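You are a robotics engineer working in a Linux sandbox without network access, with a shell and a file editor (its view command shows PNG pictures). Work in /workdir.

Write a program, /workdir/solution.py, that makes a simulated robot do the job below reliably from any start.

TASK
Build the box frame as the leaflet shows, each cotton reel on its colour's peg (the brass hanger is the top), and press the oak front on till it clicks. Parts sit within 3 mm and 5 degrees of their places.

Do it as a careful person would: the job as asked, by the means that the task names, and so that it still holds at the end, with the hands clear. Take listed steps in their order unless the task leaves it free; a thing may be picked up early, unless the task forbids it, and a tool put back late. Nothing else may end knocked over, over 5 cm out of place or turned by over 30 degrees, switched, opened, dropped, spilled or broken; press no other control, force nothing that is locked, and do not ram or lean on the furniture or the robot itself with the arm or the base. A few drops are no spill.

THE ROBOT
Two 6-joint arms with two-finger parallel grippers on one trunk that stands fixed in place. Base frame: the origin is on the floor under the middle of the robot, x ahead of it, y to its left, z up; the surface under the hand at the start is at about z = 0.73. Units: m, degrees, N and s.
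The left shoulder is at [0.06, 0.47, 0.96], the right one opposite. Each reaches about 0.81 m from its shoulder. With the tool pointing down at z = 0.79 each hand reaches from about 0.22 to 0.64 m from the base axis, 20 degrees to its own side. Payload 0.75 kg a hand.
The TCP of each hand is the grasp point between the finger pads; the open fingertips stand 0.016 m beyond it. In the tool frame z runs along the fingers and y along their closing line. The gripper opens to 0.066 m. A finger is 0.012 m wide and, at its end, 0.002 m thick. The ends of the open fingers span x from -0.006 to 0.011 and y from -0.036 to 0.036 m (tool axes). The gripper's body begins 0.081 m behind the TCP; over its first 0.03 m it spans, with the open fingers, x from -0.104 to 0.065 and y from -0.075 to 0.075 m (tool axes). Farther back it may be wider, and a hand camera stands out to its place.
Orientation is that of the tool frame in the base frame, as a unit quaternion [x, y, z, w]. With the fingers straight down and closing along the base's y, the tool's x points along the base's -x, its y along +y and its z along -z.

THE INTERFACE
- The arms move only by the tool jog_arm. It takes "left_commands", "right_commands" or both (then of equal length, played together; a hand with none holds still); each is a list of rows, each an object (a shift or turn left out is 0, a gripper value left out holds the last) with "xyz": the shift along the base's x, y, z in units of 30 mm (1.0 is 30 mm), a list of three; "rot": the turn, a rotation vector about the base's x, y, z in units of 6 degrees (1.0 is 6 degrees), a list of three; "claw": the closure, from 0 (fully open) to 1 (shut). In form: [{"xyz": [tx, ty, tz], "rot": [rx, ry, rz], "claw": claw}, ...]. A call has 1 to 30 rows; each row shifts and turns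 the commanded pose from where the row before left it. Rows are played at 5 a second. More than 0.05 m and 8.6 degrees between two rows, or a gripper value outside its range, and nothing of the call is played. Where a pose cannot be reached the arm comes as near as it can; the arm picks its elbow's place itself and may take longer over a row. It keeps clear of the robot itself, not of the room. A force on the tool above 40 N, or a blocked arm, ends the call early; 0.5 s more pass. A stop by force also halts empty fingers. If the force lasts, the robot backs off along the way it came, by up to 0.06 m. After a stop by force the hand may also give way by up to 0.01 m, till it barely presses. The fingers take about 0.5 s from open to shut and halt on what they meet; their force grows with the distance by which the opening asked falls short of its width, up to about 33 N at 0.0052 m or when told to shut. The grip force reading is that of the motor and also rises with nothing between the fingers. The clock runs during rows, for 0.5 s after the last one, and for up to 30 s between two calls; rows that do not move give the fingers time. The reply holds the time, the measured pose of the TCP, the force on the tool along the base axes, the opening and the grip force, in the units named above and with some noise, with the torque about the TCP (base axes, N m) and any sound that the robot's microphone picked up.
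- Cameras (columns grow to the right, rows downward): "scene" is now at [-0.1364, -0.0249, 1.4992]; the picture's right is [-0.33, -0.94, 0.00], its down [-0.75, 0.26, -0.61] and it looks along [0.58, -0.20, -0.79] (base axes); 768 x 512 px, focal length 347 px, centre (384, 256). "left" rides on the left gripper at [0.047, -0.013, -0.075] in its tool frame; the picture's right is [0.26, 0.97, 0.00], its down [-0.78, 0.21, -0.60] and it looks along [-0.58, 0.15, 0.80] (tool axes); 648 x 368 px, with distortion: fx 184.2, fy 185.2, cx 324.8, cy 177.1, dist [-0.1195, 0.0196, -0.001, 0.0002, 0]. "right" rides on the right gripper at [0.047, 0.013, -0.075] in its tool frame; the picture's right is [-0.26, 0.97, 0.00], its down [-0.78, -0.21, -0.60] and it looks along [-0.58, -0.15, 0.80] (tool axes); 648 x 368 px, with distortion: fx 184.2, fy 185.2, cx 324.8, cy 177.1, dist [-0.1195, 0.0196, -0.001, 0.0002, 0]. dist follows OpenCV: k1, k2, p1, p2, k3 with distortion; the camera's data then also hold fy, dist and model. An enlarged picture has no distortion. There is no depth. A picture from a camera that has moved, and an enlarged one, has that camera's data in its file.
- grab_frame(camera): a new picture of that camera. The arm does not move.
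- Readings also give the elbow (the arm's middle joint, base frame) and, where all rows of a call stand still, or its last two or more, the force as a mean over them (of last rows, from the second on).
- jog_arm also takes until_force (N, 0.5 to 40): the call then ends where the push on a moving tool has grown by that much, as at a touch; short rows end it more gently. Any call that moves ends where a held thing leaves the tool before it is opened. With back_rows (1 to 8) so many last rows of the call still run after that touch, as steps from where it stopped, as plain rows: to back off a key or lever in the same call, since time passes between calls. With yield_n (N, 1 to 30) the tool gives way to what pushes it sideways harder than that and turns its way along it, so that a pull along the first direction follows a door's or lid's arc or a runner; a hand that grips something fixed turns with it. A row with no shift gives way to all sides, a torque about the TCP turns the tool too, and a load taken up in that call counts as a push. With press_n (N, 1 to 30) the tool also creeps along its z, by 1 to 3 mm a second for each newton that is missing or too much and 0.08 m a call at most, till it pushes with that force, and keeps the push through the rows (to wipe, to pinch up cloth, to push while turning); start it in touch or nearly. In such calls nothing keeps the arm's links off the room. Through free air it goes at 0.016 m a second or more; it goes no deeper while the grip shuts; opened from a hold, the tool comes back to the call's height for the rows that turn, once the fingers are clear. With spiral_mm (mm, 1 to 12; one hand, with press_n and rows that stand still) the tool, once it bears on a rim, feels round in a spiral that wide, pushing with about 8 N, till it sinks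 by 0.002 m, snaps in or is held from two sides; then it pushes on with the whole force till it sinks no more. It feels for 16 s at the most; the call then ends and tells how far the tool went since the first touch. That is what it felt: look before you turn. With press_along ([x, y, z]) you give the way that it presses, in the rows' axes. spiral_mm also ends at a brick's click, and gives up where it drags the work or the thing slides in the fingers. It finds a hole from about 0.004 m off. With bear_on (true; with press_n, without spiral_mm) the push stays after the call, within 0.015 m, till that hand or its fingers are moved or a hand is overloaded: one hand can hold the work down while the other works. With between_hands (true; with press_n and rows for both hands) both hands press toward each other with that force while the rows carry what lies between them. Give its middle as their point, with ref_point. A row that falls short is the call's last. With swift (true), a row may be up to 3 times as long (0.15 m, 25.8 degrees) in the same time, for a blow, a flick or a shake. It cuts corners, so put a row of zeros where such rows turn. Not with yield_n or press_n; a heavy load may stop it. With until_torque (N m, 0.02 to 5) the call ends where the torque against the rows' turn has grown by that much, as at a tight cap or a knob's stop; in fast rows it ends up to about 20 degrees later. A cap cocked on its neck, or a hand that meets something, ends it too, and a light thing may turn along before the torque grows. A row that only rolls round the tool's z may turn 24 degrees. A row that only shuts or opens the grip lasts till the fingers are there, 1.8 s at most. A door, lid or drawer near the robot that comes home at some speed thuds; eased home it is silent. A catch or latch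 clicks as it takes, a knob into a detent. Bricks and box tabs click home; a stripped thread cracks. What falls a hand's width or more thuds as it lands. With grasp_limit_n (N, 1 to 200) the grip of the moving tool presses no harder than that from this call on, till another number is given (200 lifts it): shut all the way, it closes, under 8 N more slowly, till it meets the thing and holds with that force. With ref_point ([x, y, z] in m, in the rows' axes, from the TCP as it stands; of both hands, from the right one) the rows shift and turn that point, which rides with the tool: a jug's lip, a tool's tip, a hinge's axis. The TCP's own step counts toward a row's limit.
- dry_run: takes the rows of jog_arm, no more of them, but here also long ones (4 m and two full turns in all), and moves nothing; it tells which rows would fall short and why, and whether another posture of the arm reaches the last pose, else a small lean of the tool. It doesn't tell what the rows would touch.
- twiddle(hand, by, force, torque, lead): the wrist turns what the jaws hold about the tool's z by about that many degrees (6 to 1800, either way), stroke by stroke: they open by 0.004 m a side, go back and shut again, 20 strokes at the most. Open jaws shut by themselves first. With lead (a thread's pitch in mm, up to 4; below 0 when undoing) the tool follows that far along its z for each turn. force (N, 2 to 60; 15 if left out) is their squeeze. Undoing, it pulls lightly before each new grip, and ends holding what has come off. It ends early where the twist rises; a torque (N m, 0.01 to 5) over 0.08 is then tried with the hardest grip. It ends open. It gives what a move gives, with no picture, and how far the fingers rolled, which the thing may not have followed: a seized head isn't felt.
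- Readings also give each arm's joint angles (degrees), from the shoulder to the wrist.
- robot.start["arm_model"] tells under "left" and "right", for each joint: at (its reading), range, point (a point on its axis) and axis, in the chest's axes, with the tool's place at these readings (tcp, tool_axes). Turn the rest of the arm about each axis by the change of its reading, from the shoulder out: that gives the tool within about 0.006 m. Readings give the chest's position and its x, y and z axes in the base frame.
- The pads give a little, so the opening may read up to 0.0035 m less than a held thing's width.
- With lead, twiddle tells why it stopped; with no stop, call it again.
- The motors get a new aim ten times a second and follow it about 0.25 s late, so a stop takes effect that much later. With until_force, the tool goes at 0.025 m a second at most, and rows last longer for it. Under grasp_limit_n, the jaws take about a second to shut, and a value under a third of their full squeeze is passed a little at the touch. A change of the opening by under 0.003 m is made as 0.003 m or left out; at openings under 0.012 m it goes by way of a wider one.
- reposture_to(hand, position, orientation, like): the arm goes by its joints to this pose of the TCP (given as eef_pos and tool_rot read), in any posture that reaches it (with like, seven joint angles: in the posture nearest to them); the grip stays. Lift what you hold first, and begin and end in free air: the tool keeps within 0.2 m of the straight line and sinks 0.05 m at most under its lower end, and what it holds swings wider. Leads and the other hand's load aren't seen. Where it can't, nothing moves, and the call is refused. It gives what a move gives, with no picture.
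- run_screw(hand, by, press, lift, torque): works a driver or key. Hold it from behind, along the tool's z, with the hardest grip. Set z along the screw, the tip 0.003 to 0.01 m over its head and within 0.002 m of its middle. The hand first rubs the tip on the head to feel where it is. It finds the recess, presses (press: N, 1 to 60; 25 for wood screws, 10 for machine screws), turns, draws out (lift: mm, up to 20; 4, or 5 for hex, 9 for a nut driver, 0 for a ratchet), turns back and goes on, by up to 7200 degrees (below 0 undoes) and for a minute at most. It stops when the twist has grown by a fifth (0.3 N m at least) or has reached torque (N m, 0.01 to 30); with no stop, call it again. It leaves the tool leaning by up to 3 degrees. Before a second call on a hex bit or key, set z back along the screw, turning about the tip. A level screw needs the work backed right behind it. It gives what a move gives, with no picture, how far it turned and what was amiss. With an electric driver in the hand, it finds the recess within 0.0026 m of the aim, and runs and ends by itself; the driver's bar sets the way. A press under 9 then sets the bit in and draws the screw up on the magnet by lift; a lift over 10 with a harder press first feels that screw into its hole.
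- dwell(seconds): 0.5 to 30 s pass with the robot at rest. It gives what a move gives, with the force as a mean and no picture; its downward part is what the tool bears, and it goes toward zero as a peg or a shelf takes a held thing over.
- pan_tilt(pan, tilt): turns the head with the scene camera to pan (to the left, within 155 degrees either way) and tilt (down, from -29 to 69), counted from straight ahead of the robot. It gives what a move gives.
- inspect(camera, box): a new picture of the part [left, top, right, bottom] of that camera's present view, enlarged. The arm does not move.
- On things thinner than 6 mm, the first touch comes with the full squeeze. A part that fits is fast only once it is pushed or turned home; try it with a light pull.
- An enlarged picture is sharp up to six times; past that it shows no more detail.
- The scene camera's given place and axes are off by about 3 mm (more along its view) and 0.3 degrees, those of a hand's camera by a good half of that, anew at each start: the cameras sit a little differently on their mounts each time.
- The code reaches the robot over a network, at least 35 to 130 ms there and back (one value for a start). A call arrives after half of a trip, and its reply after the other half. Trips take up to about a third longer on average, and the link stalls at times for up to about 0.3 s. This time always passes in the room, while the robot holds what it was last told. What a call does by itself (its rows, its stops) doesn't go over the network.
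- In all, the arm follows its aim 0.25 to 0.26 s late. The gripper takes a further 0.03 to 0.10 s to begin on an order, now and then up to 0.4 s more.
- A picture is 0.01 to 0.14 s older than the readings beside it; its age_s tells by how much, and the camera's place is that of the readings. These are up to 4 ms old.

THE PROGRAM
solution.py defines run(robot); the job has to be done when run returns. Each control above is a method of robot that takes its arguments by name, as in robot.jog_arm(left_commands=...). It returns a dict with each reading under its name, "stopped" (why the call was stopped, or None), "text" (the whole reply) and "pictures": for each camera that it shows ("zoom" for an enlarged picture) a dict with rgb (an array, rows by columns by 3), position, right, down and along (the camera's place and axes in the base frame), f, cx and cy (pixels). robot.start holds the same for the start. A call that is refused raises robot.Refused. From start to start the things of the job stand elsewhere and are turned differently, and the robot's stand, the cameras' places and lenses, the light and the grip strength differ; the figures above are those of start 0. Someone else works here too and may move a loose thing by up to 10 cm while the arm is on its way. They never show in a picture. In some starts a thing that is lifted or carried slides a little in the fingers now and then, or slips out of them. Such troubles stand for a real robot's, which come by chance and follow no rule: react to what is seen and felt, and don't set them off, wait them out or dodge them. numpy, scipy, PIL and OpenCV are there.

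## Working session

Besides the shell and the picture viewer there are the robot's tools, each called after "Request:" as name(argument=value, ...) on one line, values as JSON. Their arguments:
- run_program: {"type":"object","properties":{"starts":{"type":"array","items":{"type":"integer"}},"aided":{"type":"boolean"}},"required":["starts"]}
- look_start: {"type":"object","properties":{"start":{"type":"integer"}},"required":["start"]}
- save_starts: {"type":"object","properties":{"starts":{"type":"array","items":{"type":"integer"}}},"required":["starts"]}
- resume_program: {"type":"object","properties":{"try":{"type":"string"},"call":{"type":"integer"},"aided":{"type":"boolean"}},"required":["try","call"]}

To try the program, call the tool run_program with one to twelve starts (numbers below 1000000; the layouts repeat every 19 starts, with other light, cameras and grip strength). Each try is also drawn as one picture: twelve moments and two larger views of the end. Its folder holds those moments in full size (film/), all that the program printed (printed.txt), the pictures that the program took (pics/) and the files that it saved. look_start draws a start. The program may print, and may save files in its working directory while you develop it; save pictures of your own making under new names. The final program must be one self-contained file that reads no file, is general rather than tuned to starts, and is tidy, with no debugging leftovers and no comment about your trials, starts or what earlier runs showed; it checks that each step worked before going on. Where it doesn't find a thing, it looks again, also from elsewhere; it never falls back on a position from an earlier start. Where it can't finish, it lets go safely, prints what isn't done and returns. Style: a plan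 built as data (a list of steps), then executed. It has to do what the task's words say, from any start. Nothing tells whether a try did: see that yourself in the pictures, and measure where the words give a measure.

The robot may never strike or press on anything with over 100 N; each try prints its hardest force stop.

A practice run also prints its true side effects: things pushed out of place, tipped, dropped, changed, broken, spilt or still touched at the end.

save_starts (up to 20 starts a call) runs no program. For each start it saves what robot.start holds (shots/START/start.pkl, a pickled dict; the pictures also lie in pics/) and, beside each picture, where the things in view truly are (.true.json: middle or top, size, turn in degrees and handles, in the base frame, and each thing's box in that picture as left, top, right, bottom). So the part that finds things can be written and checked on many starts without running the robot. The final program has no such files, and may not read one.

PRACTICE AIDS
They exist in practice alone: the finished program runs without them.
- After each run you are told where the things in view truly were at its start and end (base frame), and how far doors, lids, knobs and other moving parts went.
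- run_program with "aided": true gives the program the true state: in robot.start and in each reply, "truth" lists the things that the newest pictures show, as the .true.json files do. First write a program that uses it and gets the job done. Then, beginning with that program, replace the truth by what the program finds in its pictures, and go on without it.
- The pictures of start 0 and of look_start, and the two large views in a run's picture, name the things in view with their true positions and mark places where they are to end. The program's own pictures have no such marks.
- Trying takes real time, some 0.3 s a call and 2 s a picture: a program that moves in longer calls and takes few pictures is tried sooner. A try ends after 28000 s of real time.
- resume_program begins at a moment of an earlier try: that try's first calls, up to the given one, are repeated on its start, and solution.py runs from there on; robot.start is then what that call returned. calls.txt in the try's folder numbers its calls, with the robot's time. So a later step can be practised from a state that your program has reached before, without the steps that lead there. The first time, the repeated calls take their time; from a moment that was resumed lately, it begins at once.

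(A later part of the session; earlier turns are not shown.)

```bash
cd /workdir/dev; cat i_bench.py h_kinds.py
```

```text
# ---------------------------------------------------------------- the workbench: finding and following things

class Thing(Frame):
    def __init__(self, belief, name, kind):
        super().__init__(belief, np.eye(4), loose(0, 0))
        self.name, self.kind = name, kind
        self.placed = self.known = self.watched = False

    def put(self, local, freedom, carrier=None):
        super().put(local, freedom, carrier)
        self.placed = self.known = True


@lru_cache(32)
def joined(*pieces):
    """One body from several, each given as (body, flattened pose). Dividers put the felt in the shade."""
    return Body([(points, "shaded felt" if material == "felt" and len(pieces) > 6 else material)
                 for body, T in pieces for points, material in moved(body.parts, np.reshape(T, (4, 4)))])


def flat(shifts, spin, T):
    """The freedom (mm, degrees) of a thing at T to slide and spin on the table, along its own axes."""
    return loose((shifts, shifts, 0.2), (0.05, 0.05, spin), inv(T))


class Bench:
    """The robot and all that it knows of the things in front of it."""

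    def __init__(self, robot):
        self.robot, self.belief, self.reply = robot, Belief(), robot.start
        self.arms = self.left, self.right = [Arm(robot, self.belief, side, self.take_in) for side in SHOULDER]
        self.fingers = {arm: Frame(self.belief, np.eye(4), loose(0.3, 0.4), arm) for arm in self.arms}
        self.things, self.head, self.clicked = [], None, False
        self.back, self.rack = self.add("back", BACK), self.add("rack", RACK)
        self.leaflet, self.wall = self.add("leaflet", LEAFLET), self.add("wall", Kind(WALL, WALL, "wall", []))

    def add(self, name, kind):
        self.things.append(Thing(self.belief, name, kind))
        return self.things[-1]

    def take_in(self, reply):
        self.reply = reply
        self.clicked |= any(sound in str(reply.get("heard")) for sound in ("snap", "click"))
        for arm in self.arms:
            arm.read(reply)

    def other(self, arm):
        return self.left if arm is self.right else self.right

    def named(self, name):
        return next((thing for thing in self.things if thing.name == name), None)

    def load(self, carrier):
        return [thing for thing in self.things if thing.known and thing.carrier is carrier]

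    def aim_head(self, pan=-8, tilt=49):
        self.take_in(self.robot.pan_tilt(pan=pan, tilt=tilt))
        picture = self.robot.grab_frame(camera="scene")["pictures"]["scene"]
        self.head = Camera(self.robot, self.belief, "scene", picture, camera_pose(picture), loose((3, 3, 5), 0.3))

    def riders(self, thing):
        """The strips that stand in a thing; they are matched as one body with it."""
        return [t for t in self.load(thing) if len(t.kind.twins) == 2]

    def figure(self, thing):
        pieces = [(thing.kind.body, np.eye(4))] + [(t.kind.body, t.local) for t in self.riders(thing)]
        return joined(*[(body, tuple(T.round(4).ravel())) for body, T in pieces]) if pieces[1:] else thing.kind.body

    def scenery(self, *but):
        """All that may hide a thing or show behind it."""
        things = [t for t in self.things if t.known and t not in but]
        whole = [t for t in things if not set(self.riders(t)) & set(but)]
        skipped = [rider for thing in [*but, *whole] for rider in self.riders(thing)]
        things = [(self.figure(t) if t in whole else t.kind.body, t.T) for t in things if t not in skipped]
        return things + self.left.bodies() + self.right.bodies() + [(TRUNK, np.eye(4))]

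    def grip_axes(self, thing):
        """Turns a step of a held thing about the finger pads, in the tool's axes, into a step in its own frame."""
        return np.kron(np.eye(2), thing.local[:3, :3].T) @ lever(FINGERTIP - 6 * MM * UP, thing.local[:3, 3])

    def doubt(self, thing):
        """How a thing may have shifted unnoticed."""
        if thing.carrier in self.arms:
            return self.grip_axes(thing) @ loose((3, 0.3, 3), (3, 4, 0.3))
        rest = thing.kind.rests[0]
        if thing.carrier is self.rack or abs(thing.T[2, 3] - rest[2, 3]) < 2 * MM:
            return flat(4, 2, thing.T)
        return loose((2, 2, 4), 0.4 / norm(thing.kind.body.high - thing.kind.body.low), inv(thing.T))

    def match(self, camera, view, frame, body, others, doubt=None):
        """Fit a body near its believed pose; returns the fit and a function that takes it into the belief."""
        view.T, T = camera.T, frame.T
        slopes = frame.slopes(T[:3, 3]) - camera.slopes(T[:3, 3])
        floor = loose(0.12 + 0.25 * norm(T[:3, 3] - view.eye), 0.08)
        before = slopes @ self.belief.spread @ slopes.T + floor @ floor.T
        if doubt is not None:
            before += slopes[:, frame.slot] @ doubt @ doubt.T @ slopes[:, frame.slot].T
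        fit = Fit(view, body, T, np.linalg.cholesky(before), others)

        def accept():
            if doubt is not None:
                frame.blur(doubt)
            self.belief.learn(slopes, step_between(T, fit.T), before, fit.spread)
        return fit, accept

    def observe(self, camera, view, thing, doubt=None):
        """Learn from a view of a thing, which may have shifted by doubt. Tells whether it was seen (None: hidden)."""
        body, others = self.figure(thing), self.scenery(thing)
        fit, accept = self.match(camera, view, thing, body, others)
        if doubt is not None and fit.match < 0.8:
            wider, accept_wider = self.match(camera, view, thing, body, others, doubt)
            if wider.match > fit.match + 0.08:
                fit, accept = wider, accept_wider
        if fit.match > 0.42 and fit.count > 12:
            accept()
            return True
        return False if fit.expected > 20 and fit.match < 0.35 else None

    def observe_fingers(self, arm, view):
        hand = hand_body(round(arm.width / MM))
        others = [(Body(hand.parts[2:], 9), arm.T)] + [item for item in self.scenery() if item[0] is not hand]
        fit, accept = self.match(arm.camera, view, self.fingers[arm], Body(finger_shape(arm.width), MM), others)
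        if fit.match > 0.6 and fit.count > 12:
            accept()

    def chart(self, camera, x, y, width=0.85):
        middle = np.array([x, y, TABLE])
        return Chart(camera.enlarge_at(middle, width), camera, middle)

    def find_wall(self, chart):
        """The wall on the right ends where the table's hue begins."""
        x, y = np.meshgrid(np.arange(0.3, 0.6, 0.01), np.arange(-0.85, -0.55, 0.002))
        at = chart.project(np.dstack([x, y, np.full_like(x, TABLE)]))
        hue = np.median(cv2.remap(chart.tints, np.float32(at), None, cv2.INTER_LINEAR)[..., 1:], 1)
        edge = y[np.argmax(norm(hue - tints(np.log(COLOURS["table"]))[1:]) < norm(hue - np.median(hue[:40], 0))), 0]
        self.wall.put(shift(0, edge, TABLE), loose(0, 0))

    def find(self, thing, charts, hints=()):
        """Seek a thing all over the table, and at the poses given as hints."""
        body, others = self.figure(thing), self.scenery(thing)
        pattern = thing.kind.pattern or body
        taken = [(t.kind.hull, t.T) for t in self.things if t.known and t is not thing and t.carrier is None]
        rough = [(score, T, chart) for chart in charts for score, T in chart.candidates(pattern, thing.kind.rests, taken, 3)]
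        for T in hints:
            chart = min(charts, key=lambda chart: norm(chart.middle - T[:3, 3]))
            rough.append((chart.likeness(chart.swatch(pattern, T, others, 600))[0], T, chart))
        rough.sort(key=lambda item: -item[0])
        size, best = norm(body.high - body.low), (0, None)
        freedom = loose((30 * size + 2, 30 * size + 2, 0), (0, 0, 4 if len(thing.kind.rests) > 1 else 0))
        for (_, T, chart), flip in itertools.product(rough[:5], headings(180 if thing is self.back else 360)):
            fit = Fit(chart, body, T @ flip, freedom, others)
            swatch = chart.swatch(pattern, fit.T, others, 1500)
            if fit.count > 10 and chart.bears(swatch, thing.kind.mark):
                merit = fit.match * chart.likeness(swatch)[0]
                best = max(best, (merit, fit.T, chart), key=lambda item: item[0])
        if best[0] > (0.1 if thing is self.leaflet else 0.25):
            thing.put(best[1], flat(8, 1.5, best[1]))
            self.observe(best[2].camera, best[2], thing, self.doubt(thing))


# ---------------------------------------------------------------- kinds of things, and ways to hold them

Grasp = namedtuple("Grasp", "tool width cost")       # tool: the tool's pose in the thing's frame
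Kind = namedtuple("Kind", "body hull mark rests twins grasps pattern", defaults=([np.eye(4)], [], None))
FINGERTIP = np.array([2.9, 0, 16]) * MM


def grasp(tip, heading, lean, width, cost):
    """From above, with the fingertips at tip (mm), leaning about the closing line (degrees)."""
    tool = pose(np.array(tip) * MM, (0, 0, heading * DEG)) @ turn(y=np.pi - lean * DEG) @ shift(*-FINGERTIP)
    return Grasp(tool, width * MM, cost + (lean / 35) ** 2)


def headings(step, stop=360, start=0, z=0.0):
    return [pose((0, 0, z), (0, 0, angle * DEG)) for angle in range(start, stop, step)]


def outline(body):
    return Body([(block(*np.column_stack([body.low, body.high]).ravel()), "table")], 10 * MM)


def reel_kind(colour):
    grasps = [grasp((0, 0, -3), heading, lean, 25, 0) for heading in range(0, 360, 15) for lean in range(-48, 49, 8)]
    hull = Body(millimetres([(lathe([(13, -14), (13, 14)], count=10), colour)]), 15 * MM)
    return Kind(Body(reel_shape(colour)), hull, colour, [shift(z=TABLE + 14 * MM)], headings(15), grasps)


def strip_kind(shape):
    body = Body(shape)
    end, half, top = body.high / MM
    grasps = [grasp((x, 0, top - depth), heading, lean, 2 * half, (x / 55) ** 2 + (18 - depth) / 8)
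              for x in np.arange(-6, 7) * 15 if abs(x) < end - 11 and abs(x) != 30
              for heading in (0, 180) for lean in range(-50, 51, 10) for depth in (12, 18)]
    return Kind(body, outline(body), shape[0][1], headings(5, 180, z=TABLE + top * MM), headings(180), grasps)


def plain_kind(shape, mark, rests):
    body = Body(shape)
    return Kind(body, outline(body), mark, rests)


def rim_grasps(half_x, half_y, z, width):
    """Across the middle of each side of a frame."""
    return [grasp((x * half_x, y * half_y, z), heading + 90 * x, lean, width, 2 * (lean / 20) ** 2)
            for x, y in ((0, -1), (0, 1), (-1, 0), (1, 0)) for heading in (0, 180) for lean in range(-40, 41, 10)]


LONG_LINING, SHORT_LINING = strip_kind(lining_shape(103, 32.5)), strip_kind(lining_shape(79.5, 27.5))
LONG_DIVIDER, SHORT_DIVIDER = strip_kind(long_divider_shape()), strip_kind(short_divider_shape())
STRIPS = (LONG_LINING, SHORT_LINING, LONG_DIVIDER, SHORT_DIVIDER)
FRONT = plain_kind(front_shape(), "oak", headings(8, 180, z=TABLE))._replace(
    twins=headings(180), grasps=rim_grasps(110, 95, 46.5, 24))
BACK = plain_kind(back_shape(), "brass", headings(8, z=TABLE))._replace(
    grasps=rim_grasps(105.5, 90.5, 11, 4.6),
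    hull=blocks_body("board", (-122, 122, -107, 107, 0, 20), (-20, 20, 107, 136, 0, 4),
                     *[(x - 3, x + 3, y - 3, y + 3, 20, 38) for x, y in PEGS]))
RACK = plain_kind(rack_shape(), "rack", headings(6, z=TABLE))
LEAFLET = Kind(Body(leaflet_shape()[:1], 8 * MM),
               Body(millimetres([([(x, y, z) for x, z in ((0, 0), (150, 260), (190, 0)) for y in (-210, 210)], "paper")]), 9),
               "paper", headings(5, 46, -45, TABLE), pattern=Body(leaflet_shape(), 9))
```

```bash
cd /workdir/dev; cat a_geom.py f_belief.py g_robot.py
```

```text
import contextlib
import itertools
from collections import namedtuple
from functools import lru_cache

import cv2
import numpy as np
from scipy.linalg import block_diag
from scipy.ndimage import gaussian_filter1d, maximum_filter1d
from scipy.spatial import ConvexHull
from scipy.spatial.transform import Rotation

MM, DEG = 0.001, np.pi / 180
TABLE = 0.73
UP = np.array([0.0, 0.0, 1.0])


class Trouble(Exception):
    """A step did not go as planned."""


class Awkward(Trouble):
    """A thing lies, or is held, so that it cannot be brought where it should go."""


class Lost(Trouble):
    """A thing is not where it was believed to be."""

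    def __init__(self, thing):
        super().__init__(f"the {thing.name} is not where it was")
        self.thing = thing


# ---------------------------------------------------------------- poses (4 x 4 matrices)

def pose(shift=(0, 0, 0), turn=(0, 0, 0)):
    """The pose with this shift and this rotation vector."""
    T = np.eye(4)
    T[:3, :3] = cv2.Rodrigues(np.array(turn, float))[0]
    T[:3, 3] = shift
    return T


def shift(x=0.0, y=0.0, z=0.0):
    return pose((x, y, z))


def turn(x=0.0, y=0.0, z=0.0):
    return pose(turn=(x, y, z))


def inv(T):
    out = np.eye(4)
    out[:3, :3] = T[:3, :3].T
    out[:3, 3] = -T[:3, 3] @ T[:3, :3]
    return out


def apply(T, points):
    return np.asarray(points) @ T[:3, :3].T + T[:3, 3]


def norm(v):
    return np.linalg.norm(v, axis=-1)


def unit(v):
    return v / np.maximum(norm(v), 1e-12)[..., None]


def nudged(T, step):
    """T shifted by step[:3] and turned about its own origin by step[3:], both in the outer frame."""
    out = pose(turn=step[3:]) @ T
    out[:3, 3] = T[:3, 3] + step[:3]
    return out


def step_between(A, B):
    """The step with nudged(A, step) == B."""
    return np.r_[B[:3, 3] - A[:3, 3], Rotation.from_matrix(B[:3, :3] @ A[:3, :3].T).as_rotvec()]


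def yaw_of(T):
    return np.arctan2(T[1, 0], T[0, 0])


def on_table(x, y, yaw):
    return pose((x, y, TABLE), (0, 0, yaw))


def between(*poses, pitch=0.02):
    """Poses in short steps along straight lines from each pose to the next."""
    path = [poses[0]]
    for A, B in zip(poses, poses[1:]):
        step = step_between(A, B)
        count = 1 + int((norm(step[:3]) + 0.12 * norm(step[3:])) / pitch)
        path += [nudged(A, step * (k + 1) / count) for k in range(count)]
    return path


# ---------------------------------------------------------------- the arms' kinematics

UPPER_ARM, FOREARM, HAND, ELBOW_BEND = 0.3061, 0.3002, 0.2001, 11.16 * DEG
SHOULDER = {"left": np.array([0.06, 0.47, 0.96]), "right": np.array([0.06, -0.47, 0.96])}
JOINT_SIGN = {"left": np.array([-1, 1, 1, -1, 1, -1]), "right": np.ones(6)}
JOINT_LOW = np.array([-175, -104, 2, -175, -105, -175]) * DEG
JOINT_HIGH = np.array([175, 70, 178, 175, 126, 175]) * DEG


def joint_frames(side, q):
    """The frames of the six links, each at its joint, and of the tool."""
    waist = pose(SHOULDER[side], (0, 0, q[0]))
    upper = waist @ turn(y=q[1] + ELBOW_BEND)
    fore = upper @ pose((0, 0, UPPER_ARM), (0, q[2] - ELBOW_BEND, 0))
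    roll = fore @ pose((0, 0, FOREARM), (0, 0, q[3]))
    wrist = roll @ turn(y=q[4])
    hand = wrist @ turn(z=q[5])
    return [waist, upper, fore, roll, wrist, hand, hand @ shift(z=HAND)]


def forward(side, q):
    return joint_frames(side, q)[-1]


def jacobian(side, q):
    frames = joint_frames(side, q)
    axes = np.array([F[:3, k] for F, k in zip(frames, (2, 1, 1, 2, 1, 2))])
    levers = frames[-1][:3, 3] - np.array([F[:3, 3] for F in frames[:6]])
    return np.hstack([np.cross(axes, levers), axes]).T


def inverse(side, T, near=None):
    """Joint angles (elbow up) for a tool pose, or None beyond the reach; the limits are not checked."""
    x, y, z = T[:3, 3] - HAND * T[:3, 2] - SHOULDER[side]
    bend = (x * x + y * y + z * z - UPPER_ARM ** 2 - FOREARM ** 2) / (2 * UPPER_ARM * FOREARM)
    if abs(bend) > 1:
        return None
    bend = np.arccos(bend)
    lean = np.arctan2(np.hypot(x, y), z) - np.arctan2(FOREARM * np.sin(bend), UPPER_ARM + FOREARM * np.cos(bend))
    waist = np.arctan2(y, x)
    W = (turn(z=waist) @ turn(y=lean + bend))[:3, :3].T @ T[:3, :3]
    q = np.array([waist, lean - ELBOW_BEND, bend + ELBOW_BEND, np.arctan2(W[1, 2], W[0, 2]),
                  np.arccos(np.clip(W[2, 2], -1, 1)), np.arctan2(W[2, 1], -W[2, 0])])
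    if near is not None:
        q += np.round((near - q) / (2 * np.pi)) * 2 * np.pi
    return q


def read_joints(side, reading):
    """The joint angles that agree best with the coarse angles and the fine position in a reading."""
    q = np.delete(reading[side + "_joint angles"], 2) * DEG * JOINT_SIGN[side]
    T = pose(reading[side + "_eef_pos"], Rotation.from_quat(reading[side + "_tool_rot"]).as_rotvec())
    weight = np.repeat([1 / (0.04 * MM), 1 / (0.06 * DEG), 1 / (0.05 * DEG)], [3, 3, 6])
    slopes = np.vstack([jacobian(side, q), np.eye(6)]) * weight[:, None]
    return q + np.linalg.lstsq(slopes, np.r_[step_between(forward(side, q), T), np.zeros(6)] * weight, rcond=None)[0]


# ---------------------------------------------------------------- what is believed about poses, and how surely

class Belief:
    """One Kalman filter over the errors of all poses and joint readings."""

    def __init__(self):
        self.spread, self.members = np.zeros((0, 0)), []

    def enrol(self, member, freedom):
        first = len(self.spread)
        self.spread = block_diag(self.spread, freedom @ freedom.T)
        self.members.append(member)
        return slice(first, len(self.spread))

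    def learn(self, slopes, step, before, after):
        """Take in that slopes @ errors was found to be step, its spread narrowing from before to after."""
        gain = np.linalg.solve(before, slopes @ self.spread).T
        self.spread -= gain @ (before - after) @ gain.T
        self.spread = (self.spread + self.spread.T) / 2
        for member in self.members:
            member.correct(gain[member.slot] @ step)

    def recast(self, slot, rows, freedom):
        """The errors in a slot become rows @ errors, plus fresh ones."""
        self.spread[slot] = rows @ self.spread
        self.spread[:, slot] = self.spread @ rows.T
        self.spread[slot, slot] += freedom @ freedom.T

    def fade(self, slot, keep, freedom):
        """The errors in a slot shrink to these shares, and fresh ones are added."""
        self.recast(slot, np.eye(len(self.spread))[slot] * np.reshape(keep, (-1, 1)), freedom)


def lever(origin, point):
    """Turns a step about origin into the same motion as a step about point."""
    M = np.eye(6)
    M[:3, 3:] = np.cross(np.eye(3), point - origin).T
    return M


class Frame:
    """An uncertain pose, in the room or on a carrier; its errors are counted along its own axes."""

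    def __init__(self, belief, local, freedom, carrier=None):
        self.belief, self.local, self.carrier = belief, local, carrier
        self.slot = belief.enrol(self, freedom)

    @property
    def T(self):
        return self.carrier.T @ self.local if self.carrier else self.local

    def slopes(self, point):
        """How each error in the belief moves this frame, as a step about a point."""
        T = self.T
        slopes = self.carrier.slopes(point) if self.carrier else np.zeros((6, len(self.belief.spread)))
        slopes[:, self.slot] = lever(T[:3, 3], point) @ np.kron(np.eye(2), T[:3, :3])
        return slopes

    def correct(self, step):
        self.local = self.local @ pose(step[:3], step[3:])

    def blur(self, freedom):
        self.belief.fade(self.slot, 1, freedom)

    def put(self, local, freedom, carrier=None):
        self.local, self.carrier = local, carrier
        self.belief.fade(self.slot, 0, freedom)

    def pass_to(self, carrier):
        """It stays where it is, and from now on moves with another carrier."""
        T = self.T
        rows = self.slopes(T[:3, 3]) - (carrier.slopes(T[:3, 3]) if carrier else 0)
        self.belief.recast(self.slot, np.kron(np.eye(2), T[:3, :3].T) @ rows, loose(0, 0))
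        self.local, self.carrier = (inv(carrier.T) @ T if carrier else T), carrier


# ---------------------------------------------------------------- cameras and arms

class Camera(Frame):
    def __init__(self, robot, belief, name, picture, local, freedom, carrier=None):
        super().__init__(belief, local, freedom, carrier)
        self.robot, self.name, self.whole = robot, name, View(picture)

    def enlarge(self, box):
        return self.robot.inspect(camera=self.name, box=[int(round(v)) for v in box])["pictures"]["zoom"]

    def enlarge_at(self, point, width):
        """A picture that shows so many metres around a point."""
        self.whole.T = self.T
        size = self.whole.size
        half = size / 2 * np.clip(width * self.whole.focal[0] / apply(inv(self.T), point)[2] / size[0], 1 / 6, 0.9)
        middle = np.clip(self.whole.project(point), half, size - half)
        return self.enlarge([*(middle - half), *(middle + half)])


HAND_VIEW = (224, 10, 424, 240)
JOINT_ERROR = np.array([0.7, 1.0, 1.0, 2.2, 2.0, 2.5]) * DEG
JOINT_PLAY = np.array([0.11, 0.18, 0.25, 0.25, 0.25, 0.25]) * DEG
RUN_UP = np.array([0.3, 0.9, 0.8, 0.6, 0.8, 0.6]) * DEG
FULL_OPENING, EMPTY = 66 * MM, 1.5 * MM


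def lead(q, lean):
    """How far the aims must be ahead of the joints against sag and friction; lean is the way each joint last went."""
    reach = UPPER_ARM * np.sin(q[1] + ELBOW_BEND) + FOREARM * np.sin(q[1] + q[2])
    return (lean * [0.1, 0.4 + 1.7 * reach, 0.42, 0.05, 0.18, 0.08] - np.array([0, 3.5 * reach - 0.8, 0.3, 0, 0, 0])) * DEG


class Arm:
    """One arm. Its true joint angles are the read ones plus a lasting error and a changing play."""

    def __init__(self, robot, belief, side, on_reply):
        self.robot, self.belief, self.side, self.on_reply = robot, belief, side, on_reply
        self.errors = np.zeros((2, 6))
        self.slot = belief.enrol(self, np.diag(np.r_[JOINT_ERROR, JOINT_PLAY]))
        self.q, self.lean = read_joints(side, robot.start), np.zeros(6)
        self.aim, self.seen_at = self.q + lead(self.q, self.lean), self.q
        self.read(robot.start)
        picture = robot.start["pictures"][side]
        self.camera = Camera(robot, belief, side, picture, inv(self.T) @ camera_pose(picture), loose(1.8, 0.25), self)

    @property
    def posture(self):
        return self.q + self.errors.sum(0)

    @property
    def T(self):
        return forward(self.side, self.posture)

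    def slopes(self, point):
        slopes = np.zeros((6, len(self.belief.spread)))
        slopes[:, self.slot] = np.tile(lever(self.T[:3, 3], point) @ jacobian(self.side, self.posture), 2)
        return slopes

    def correct(self, step):
        self.errors += step.reshape(2, 6)

    def read(self, reply):
        self.q, self.width = read_joints(self.side, reply), reply[self.side + "_gripper_width"]
        self.push = reply[self.side + "_force"][2]

    def drift(self):
        """The farther the arm has gone since the last picture, the less is known of its play."""
        way, self.seen_at = self.q - self.seen_at, self.q
        keep = np.exp(-np.abs(way) / (15 * DEG) - norm(way) / (60 * DEG) - 0.05)
        self.errors[1] *= keep
        self.belief.fade(self.slot, np.r_[np.ones(6), keep], np.diag(np.r_[np.zeros(6), JOINT_PLAY * np.sqrt(1 - keep ** 2)]))

    def bodies(self, posture=None, width=None):
        frames = joint_frames(self.side, self.posture if posture is None else posture)
        hand = hand_body(round((self.width if width is None else width) / MM))
        return [(hand, frames[-1]), (LINK, frames[2]), (LINK, frames[1])]

    def suits(self, posture, spare):
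        q = posture - self.errors[0]
        return ((q > JOINT_LOW + spare).all() and (q < JOINT_HIGH - spare * np.array([1, 0.4, 1, 1, 1, 1])).all()
                and q[2] > 26 * DEG + spare and q[4] > 9 * DEG + spare and abs(q[3]) < 126 * DEG - spare)

    def posture_for(self, T, spare=6 * DEG):
        """The true joint angles that put the tool at T with some room left to move, or None."""
        posture = inverse(self.side, T)
        return posture if posture is not None and self.suits(posture, spare) else None

    def reach(self, T):
        posture = self.posture_for(T, -2 * DEG)
        if posture is None:
            raise Trouble(f"the {self.side} hand cannot reach that far")
        return posture

    def send(self, aims, opening=None, **options):
        """Play joint aims as rows of jog_arm."""
        path = [self.aim]
        for aim in aims:
            step = step_between(forward(self.side, path[-1]), forward(self.side, aim))
            path += list(np.linspace(path[-1], aim, 2 + int(max(norm(step[:3]) / 0.047, norm(step[3:]) / (8 * DEG))))[1:])
        for first in range(0, len(path) - 1, 30):
            poses = [forward(self.side, q) for q in path[first:first + 31]]
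            steps = [step_between(a, b) for a, b in zip(poses, poses[1:])]
            rows = [{"xyz": (s[:3] / 0.03).tolist(), "rot": (s[3:] / (6 * DEG)).tolist()} for s in steps]
            if opening is not None:
                rows[0]["claw"] = float(np.clip(1 - opening / FULL_OPENING, 0, 1))
            reply = self.robot.jog_arm(**{self.side + "_commands": rows}, **options)
            self.aim = path[first + len(rows)]
            self.on_reply(reply)
            if reply["stopped"]:
                self.aim, self.lean = self.q, np.array([0, 0.6, 0.6, 0, 0, 0])
                raise Trouble(f"the {self.side} arm was stopped: {reply['stopped']}")

    def advance(self, moves, opening=None):
        """Make joint moves, one a row."""
        aims, q = [self.aim], self.q
        for move in moves:
            lean = self.lean + np.minimum(np.abs(6 * move / RUN_UP), 1) ** 2 * (np.sign(move) - self.lean)
            aims.append(aims[-1] + move + lead(q + move, lean) - lead(q, self.lean))
            q, self.lean = q + move, lean
        self.send(aims[1:] + aims[-1:], opening)

    def follow(self, postures, pace=0.025, opening=None):
        """Go through postures, by at most pace metres a row."""
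        moves, here = [], self.posture
        for posture in postures:
            speed = np.max([np.abs(jacobian(self.side, q) @ (posture - here)) for q in (here, posture)], 0)
            count = int(np.ceil(max(norm(speed[:3]), 0.22 * norm(speed[3:]), 0.2 * np.abs(posture - here).max(), 1e-9)
                                / pace))
            moves += [(posture - here) / count] * count
            here = posture
        self.advance(moves, opening)

    def slide(self, goal, pace=0.012):
        """Go straight to a pose nearby."""
        self.follow([self.reach(T) for T in between(self.T, goal, pitch=pace)[1:]], pace)

    def is_at(self, goal, within):
        miss = step_between(self.T, goal)
        return max(norm(miss[:2]), abs(miss[2]) / 4, 0.03 * norm(miss[3:5]), 0.11 * abs(miss[5])) < within

    def run_up(self, posture):
        """A posture just above another one, from where every joint goes on the way that it goes in a descent."""
        sink = np.linalg.solve(jacobian(self.side, posture), [0, 0, -8 * MM, 0, 0, 0])
        return posture - np.copysign(np.maximum(np.abs(sink), RUN_UP), sink + 0.05 * RUN_UP)

    def settle(self, goal, within=0.5 * MM):
        """Come to a pose nearby with the same run-up each time, so that friction leaves the same error."""
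        for count, share in enumerate((1, 0.9, 0.7, 0.6, 0.6, 0.6)):
            if self.is_at(goal, within * (1 + 0.15 * count)):
                return
            end = self.posture + share * (self.reach(goal) - self.posture)
            start = self.run_up(end)
            self.follow([start, *np.linspace(start, end, 4)], 0.014)

    def grip(self, opening, **options):
        self.send([self.aim] * 3, opening, **options)
```

```bash
cd /workdir/dev; cat d_vision.py e_finder.py
```

```text
# ---------------------------------------------------------------- pictures, and fitting bodies to their edges

def camera_pose(picture):
    u, _, vt = np.linalg.svd(np.column_stack([picture["right"], picture["down"], picture["along"]]))
    T = shift(*picture["position"])
    T[:3, :3] = u @ vt
    return T


class View:
    """A picture with the pose that its camera is believed to have."""

    def __init__(self, picture, T=None):
        self.T = camera_pose(picture) if T is None else T
        self.rgb = cv2.GaussianBlur(np.asarray(picture["rgb"], np.float32), (0, 0), 0.6)
        self.size = np.array(self.rgb.shape[1::-1])
        self.focal = np.array([picture["f"], picture.get("fy", picture["f"])])
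        self.centre = np.array([picture["cx"], picture["cy"]]) - 0.5
        self.lens = np.array(picture.get("dist", np.zeros(5)), float)

    @property
    def eye(self):
        return self.T[:3, 3]

    def distort(self, xy):
        k1, k2, p1, p2, k3 = self.lens
        x, y = xy[..., 0], xy[..., 1]
        r = x * x + y * y
        return np.stack([x * k + 2 * p1 * x * y + p2 * (r + 2 * x * x),
                         y * k + p1 * (r + 2 * y * y) + 2 * p2 * x * y], -1)

    def project(self, points):
        p = apply(inv(self.T), points)
        return self.distort(p[..., :2] / np.maximum(p[..., 2:], 1e-3)) * self.focal + self.centre

    def rays(self, pixels):
        seen = xy = (np.asarray(pixels) - self.centre) / self.focal
        for _ in range(25 if self.lens.any() else 0):
            xy = xy + 0.8 * (seen - self.distort(xy))
        return unit(np.concatenate([xy, np.ones_like(xy[..., :1])], -1)) @ self.T[:3, :3].T

    def on_plane(self, pixels, z):
        rays = self.rays(pixels)
        return self.eye + rays * (z - self.eye[2]) / rays[..., 2:]

    def shows(self, pixels, margin=3):
        return ((pixels > margin) & (pixels < self.size - 1 - margin)).all(-1)

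    def sample(self, pixels):
        return cv2.remap(self.rgb, np.float32(np.clip(pixels, -9, 9999)), None, cv2.INTER_CUBIC,
                         borderMode=cv2.BORDER_REPLICATE)


# Brightness counts for less than hue, since shadows change it.
WEIGH_COLOUR = np.array([[1 / 3, 1 / 3, 1 / 3], [1.1, 0, -1.1], [0.9, -1.8, 0.9]]).T


class Edges:
    """The edge points of a body that a view should show, and how well the picture answers beside each."""
    PITCH = 0.5

    def __init__(self, view, body, T, others, reach, most=900):
        points, R = apply(T, body.points), T[:3, :3]
        facing = np.einsum("nkj,nj->nk", body.normals, unit(view.eye - points) @ R) > 0.0
        sharp = (body.normals[:, 0] * body.normals[:, 1]).sum(1) < 0.85
        ids = np.flatnonzero(facing.any(1) & (sharp | ~facing.all(1)) & view.shows(view.project(points), 4))
        ids = ids[::1 + len(ids) // (4 * most)]
        points = points[ids]
        at = view.project(points)
        along = view.project(points + 1e-5 * body.tangents[ids] @ R.T) - at
        span = norm(along) * 1e5 * body.lengths[ids]
        across = unit(along)[:, ::-1] * [1, -1]
        beside = [view.rays(at + offset * across) for offset in (0.3, -0.3, 1.5, -1.5, 6, -6)]
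        depth, colour, owner = cast(view.eye, np.vstack([unit(points - view.eye), *beside]), [(body, T), *others])
        depth, owner, colour = depth.reshape(7, -1), owner.reshape(7, -1), (colour @ WEIGH_COLOUR).reshape(7, -1, 3)
        distance = norm(points - view.eye)
        close, wide, widest = colour[1::2] - colour[2::2]
        hidden = (depth[0] < distance - 0.3 * MM) | ((owner > 0) & (depth < distance - 2 * MM))[:5].any(0)
        strength = (wide * wide).sum(1)
        keep = np.flatnonzero(~hidden & (norm(close) > 0.2) & (norm(wide) > 0.2) & (span > 0.7)
                              & ((close * wide).sum(1) > 0.45 * strength) & (np.abs((widest * wide).sum(1)) < 1.7 * strength)
                              & ((widest * wide).sum(1) > -0.3 * strength))
        keep = keep[np.unique(np.linspace(0, len(keep) - 1, min(most, len(keep))).astype(int))]
        self.ids, self.points, self.at, self.across = ids[keep], points[keep], at[keep], across[keep]
        self.contrast = wide[keep]
        self.weight = np.clip(span[keep] / 4, 0, 1) * np.clip(norm(self.contrast) / 0.6, 0, 1)
        self.reach, self.view = reach, view
        moves = np.stack([((view.project(self.points + 1e-5 * e) - self.at) * self.across).sum(1) * 1e5
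                          for e in np.eye(3)], 1)
        self.slopes = np.hstack([moves, np.cross(self.points - T[:3, 3], moves)])
        self.answer = self.read_profiles() if len(keep) else np.zeros((0, 4 * reach + 1))

    def read_profiles(self):
        """The change of colour across each edge, as a share of the expected one, at offsets within reach."""
        offsets = np.arange(-self.reach - 1, self.reach + 1.01, self.PITCH)
        line = self.at[:, None] + offsets[:, None] * self.across[:, None]
        beside = (self.across[:, ::-1] * [-1, 1])[:, None]
        rgb = sum(self.view.sample(line + k * beside) for k in (-1, 0, 1)) / 3
        self.colours = rgb
        change = (rgb[:, 4:] - rgb[:, :-4]) / (gaussian_filter1d(rgb, 12, axis=1)[:, 2:-2] + 6) @ WEIGH_COLOUR
        ahead = np.einsum("nsc,nc->ns", change, unit(self.contrast))
        aside = np.sqrt(np.maximum((change ** 2).sum(2) - ahead ** 2, 0))
        return (ahead - 0.3 * aside) / (0.6 * np.clip(norm(self.contrast), 0.3, 1.5))[:, None]

    def nearest(self, window):
        """For each point the offset of the best edge near it, and how strong that is (0: none)."""
        r = self.answer
        offsets = (np.arange(1, r.shape[1] - 1) * self.PITCH) - self.reach
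        peak = (r[:, 1:-1] >= r[:, :-2]) & (r[:, 1:-1] > r[:, 2:]) & (r[:, 1:-1] > 0.2) & (np.abs(offsets) <= window)
        merit = np.where(peak, np.minimum(r[:, 1:-1], 1.2) * np.exp(-(offsets / window) ** 2), 0)
        rows, k = np.arange(len(r)), merit.argmax(1)
        a, b, c = r[rows, k], r[rows, k + 1], r[rows, k + 2]
        fine = np.clip(0.5 * (a - c) / np.minimum(a - 2 * b + c, -1e-6), -0.5, 0.5)
        return offsets[k] + fine * self.PITCH, np.where(merit[rows, k] > 0, np.clip(b / 0.6, 0, 1), 0)

    def search(self, freedom, rng):
        """The likeliest step, in units of the columns of freedom, by a narrowing random search."""
        pick = rng.permutation(len(self.at))[:300]
        slopes, weight, answer = self.slopes[pick] @ freedom, self.weight[pick], np.clip(self.answer[pick], 0, 0.7)
        answer[:, [0, -1]] = 0
        count = freedom.shape[1]
        stiffness = slopes.T @ slopes / len(pick)
        steps = np.vstack([np.zeros(count), rng.normal(size=(900, count))])
        for blur in np.geomspace(max(self.reach / 7, 1), 0.7, 6):
            soft = gaussian_filter1d(maximum_filter1d(answer, 1 + 2 * int(blur), axis=1), blur / self.PITCH, axis=1)
            jitter = np.linalg.cholesky(np.linalg.inv(stiffness / (0.7 * blur) ** 2 + 5 * np.eye(count)))
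            for _ in range(2):
                k = np.clip(np.rint((steps @ slopes.T + self.reach) / self.PITCH), 0, soft.shape[1] - 1).astype(int)
                merit = soft[np.arange(len(pick)), k] @ weight / weight.sum() - 0.003 * (steps ** 2).sum(1)
                best = steps[np.argsort(-merit)[:25]]
                steps = np.vstack([best, np.repeat(best, 12, 0) + rng.normal(size=(300, count)) @ jitter.T])
        return best[0]


SLACK = 0.45 * MM


class Fit:
    """A body's pose in a view, sought near a guess. The columns of freedom are the guess's likely errors."""

    def __init__(self, view, body, guess, freedom, others=()):
        self.T, self.spread = guess, freedom @ freedom.T
        self.match = self.count = self.expected = 0.0
        rng = np.random.default_rng(0)
        step = np.zeros(freedom.shape[1])
        edges = Edges(view, body, guess, others, 4, 300)
        if len(edges.at) < 8:
            return
        reach = int(np.clip(2.5 * np.percentile(norm(edges.slopes @ freedom), 80), 4, 70))
        for share in (1, 0.3) if reach > 15 else (1,):
            edges = Edges(view, body, self.T, others, max(4, int(reach * share)), 300)
            if len(edges.at) < 8:
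                return
            step += share * edges.search(share * freedom, rng)
            self.T = nudged(guess, freedom @ step)
        slack = np.clip(SLACK * np.median(norm(edges.slopes[:, :3])), 1.2, 2.5)
        for window in (2.5 * slack, 1.7 * slack):
            self.edges = edges = Edges(view, body, self.T, others, int(window + 2))
            if len(edges.at) < 8:
                return
            offset, strength = edges.nearest(window)
            slopes, more = edges.slopes @ freedom, np.zeros_like(step)
            for scale in window * np.array([0.5, 0.35, 0.25, 0.2, 0.2]):
                weight = edges.weight * strength / (1 + ((offset - slopes @ more) / scale) ** 2)
                stiffness = slopes.T @ (slopes * weight[:, None]) + np.eye(len(step))
                more = np.linalg.solve(stiffness, slopes.T @ (weight * offset) - step)
            step += more
            self.T = nudged(guess, freedom @ step)
        self.miss = offset - slopes @ more
        self.good = (strength > 0) & (np.abs(self.miss) < slack)
        self.count, self.expected = edges.weight @ self.good, edges.weight.sum()
        bearings = np.arange(12) * 15 * DEG
        facing = edges.weight[:, None] * (edges.across @ [np.cos(bearings), np.sin(bearings)]) ** 4
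        overall = self.count / self.expected
        self.match = (overall + ((self.good @ facing + 6 * overall) / (facing.sum(0) + 6)).min()) / 2
        self.spread = freedom @ np.linalg.inv(stiffness) @ freedom.T


def loose(shifts, turns, T=None):
    """Freedom for a Fit: errors along and about the base's axes or those of T, in mm and degrees."""
    R = np.eye(3) if T is None else T[:3, :3]
    return np.kron(np.eye(2), R) * np.r_[np.ones(3) * shifts * MM, np.ones(3) * turns * DEG]


# ---------------------------------------------------------------- finding bodies on the table by their colours

CHART_WIDTH = 0.36
CHART_MIDDLES = (-0.48, -0.12, 0.24)


def tints(log_colours):
    """Colours as points whose distance tells how unlike they are, whatever the shade."""
    return np.log(np.exp(log_colours) + 25) @ (WEIGH_COLOUR * [2.2, 3.4, 3.4])


class Chart(View):
    """A view of the table around a point, its colours balanced on the table top."""

    def __init__(self, picture, camera, middle):
        super().__init__(picture, camera.T)
        self.camera, self.middle = camera, middle
        at = self.project(self.middle + grid(0.2, 0.3, 0.01))
        seen = np.log(np.maximum(self.sample(at[self.shows(at)][None])[0], 1))
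        plain = np.median(seen, 0)
        for _ in range(4):
            plain = np.median(seen[np.argsort(norm((seen - plain) @ WEIGH_COLOUR))[:len(seen) // 3]], 0)
        self.tints = np.float32(tints(np.log(np.maximum(self.rgb, 1)) - plain + np.log(COLOURS["table"])))

    def swatch(self, body, T, others=(), most=120):
        """Points on and around the body, the tints expected there, and their weights."""
        at = self.project(apply(T, body.corners))
        low, size = at.min(0), np.ptp(at, axis=0)
        pitch = np.sqrt(size.prod()) / 40
        u, v = (np.arange(a - 7 * pitch, a + b + 7 * pitch, pitch) for a, b in zip(low, size))
        rays = self.rays(np.stack(np.meshgrid(u, v), -1).reshape(-1, 2))
        depth, colour, owner = cast(self.eye, rays, [(body, T)] + list(others))
        near = cv2.dilate(np.uint8(owner == 0).reshape(len(v), -1), np.ones((9, 9))).ravel() > 0
        depth = np.where(owner < 0, (TABLE - self.eye[2]) / rays[:, 2], depth)
        rng = np.random.default_rng(0)
        inside = rng.permutation(np.flatnonzero(owner == 0))[:most * 2 // 3]
        around = rng.permutation(np.flatnonzero(near & (owner != 0)))[:most // 3]
        ids = np.r_[inside, around]
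        weight = np.repeat([0.7 / max(len(inside), 1), 0.3 / max(len(around), 1)], [len(inside), len(around)])
        return self.eye + rays[ids] * depth[ids, None], np.float32(tints(colour[ids])), np.float32(weight)

    def likeness(self, swatch, offsets=np.zeros((1, 3))):
        """How well (1 at best) the swatch suits the picture when it is shifted by each offset."""
        points, expected, weight = swatch
        if not len(points):
            return np.zeros(len(offsets))
        p = np.float32(apply(inv(self.T), points))[None] + np.float32(offsets @ self.T[:3, :3])[:, None]
        at = p[..., :2] / p[..., 2:] * np.float32(self.focal) + np.float32(self.centre)
        seen = cv2.remap(self.tints, at, None, cv2.INTER_NEAREST).transpose(0, 2, 1)
        overall = 0.4 * norm(seen @ weight - weight @ expected) ** 2 + 1e-3
        seen, expected = seen - (seen @ weight)[..., None], (expected - weight @ expected).T
        return 2 * ((seen * expected) @ weight).sum(1) / (((seen ** 2 + expected ** 2) @ weight).sum(1) + overall)

    def bears(self, swatch, material):
        """Whether the picture has a material's colour where the swatch has it."""
        points, expected, _ = swatch
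        own = norm((expected - tints(np.log(COLOURS[material]))) * [0.6, 1, 1]) < 0.55
        if not own.any():
            return False
        seen = cv2.remap(self.tints, np.float32(self.project(points[own]))[None], None, cv2.INTER_LINEAR)[0]
        rivals = tints(np.log([COLOURS[name] for name in (material, "table", *REEL_COLOURS)]))
        unlike = norm((rivals[0] + np.median(seen - expected[own], 0) - rivals) * [0.7, 1, 1])
        return unlike[0] < min(1.6, unlike.min() + 0.3)

    def candidates(self, body, rests, others, count):
        """The likeliest (likeness, pose) in the chart; rests are the ways that the body may lie at the origin."""
        offsets = grid(0.3, CHART_WIDTH / 4, np.clip(norm(body.high - body.low) / 40, 3 * MM, 12 * MM))
        found = []
        for side in (-1, 1):
            poses = [shift(self.middle[0], self.middle[1] + side * CHART_WIDTH / 4) @ rest for rest in rests]
            scores = np.array([self.likeness(self.swatch(body, T), offsets) for T in poses])
            for other, T in others:
                inside = apply(inv(T), poses[0][:3, 3] + offsets)[:, :2]
                scores[:, ((inside > other.low[:2]) & (inside < other.high[:2])).all(1)] = -1
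            for _ in range(count):
                k, g = np.unravel_index(scores.argmax(), scores.shape)
                found.append((scores[k, g], shift(*offsets[g]) @ poses[k]))
                scores[:, norm(offsets - offsets[g]) < 0.02] = -1
        return found


def grid(half_x, half_y, pitch):
    x, y = np.meshgrid(np.arange(-half_x, half_x + 1e-6, pitch), np.arange(-half_y, half_y + 1e-6, pitch))
    return np.column_stack([x.ravel(), y.ravel(), np.zeros(x.size)])
```

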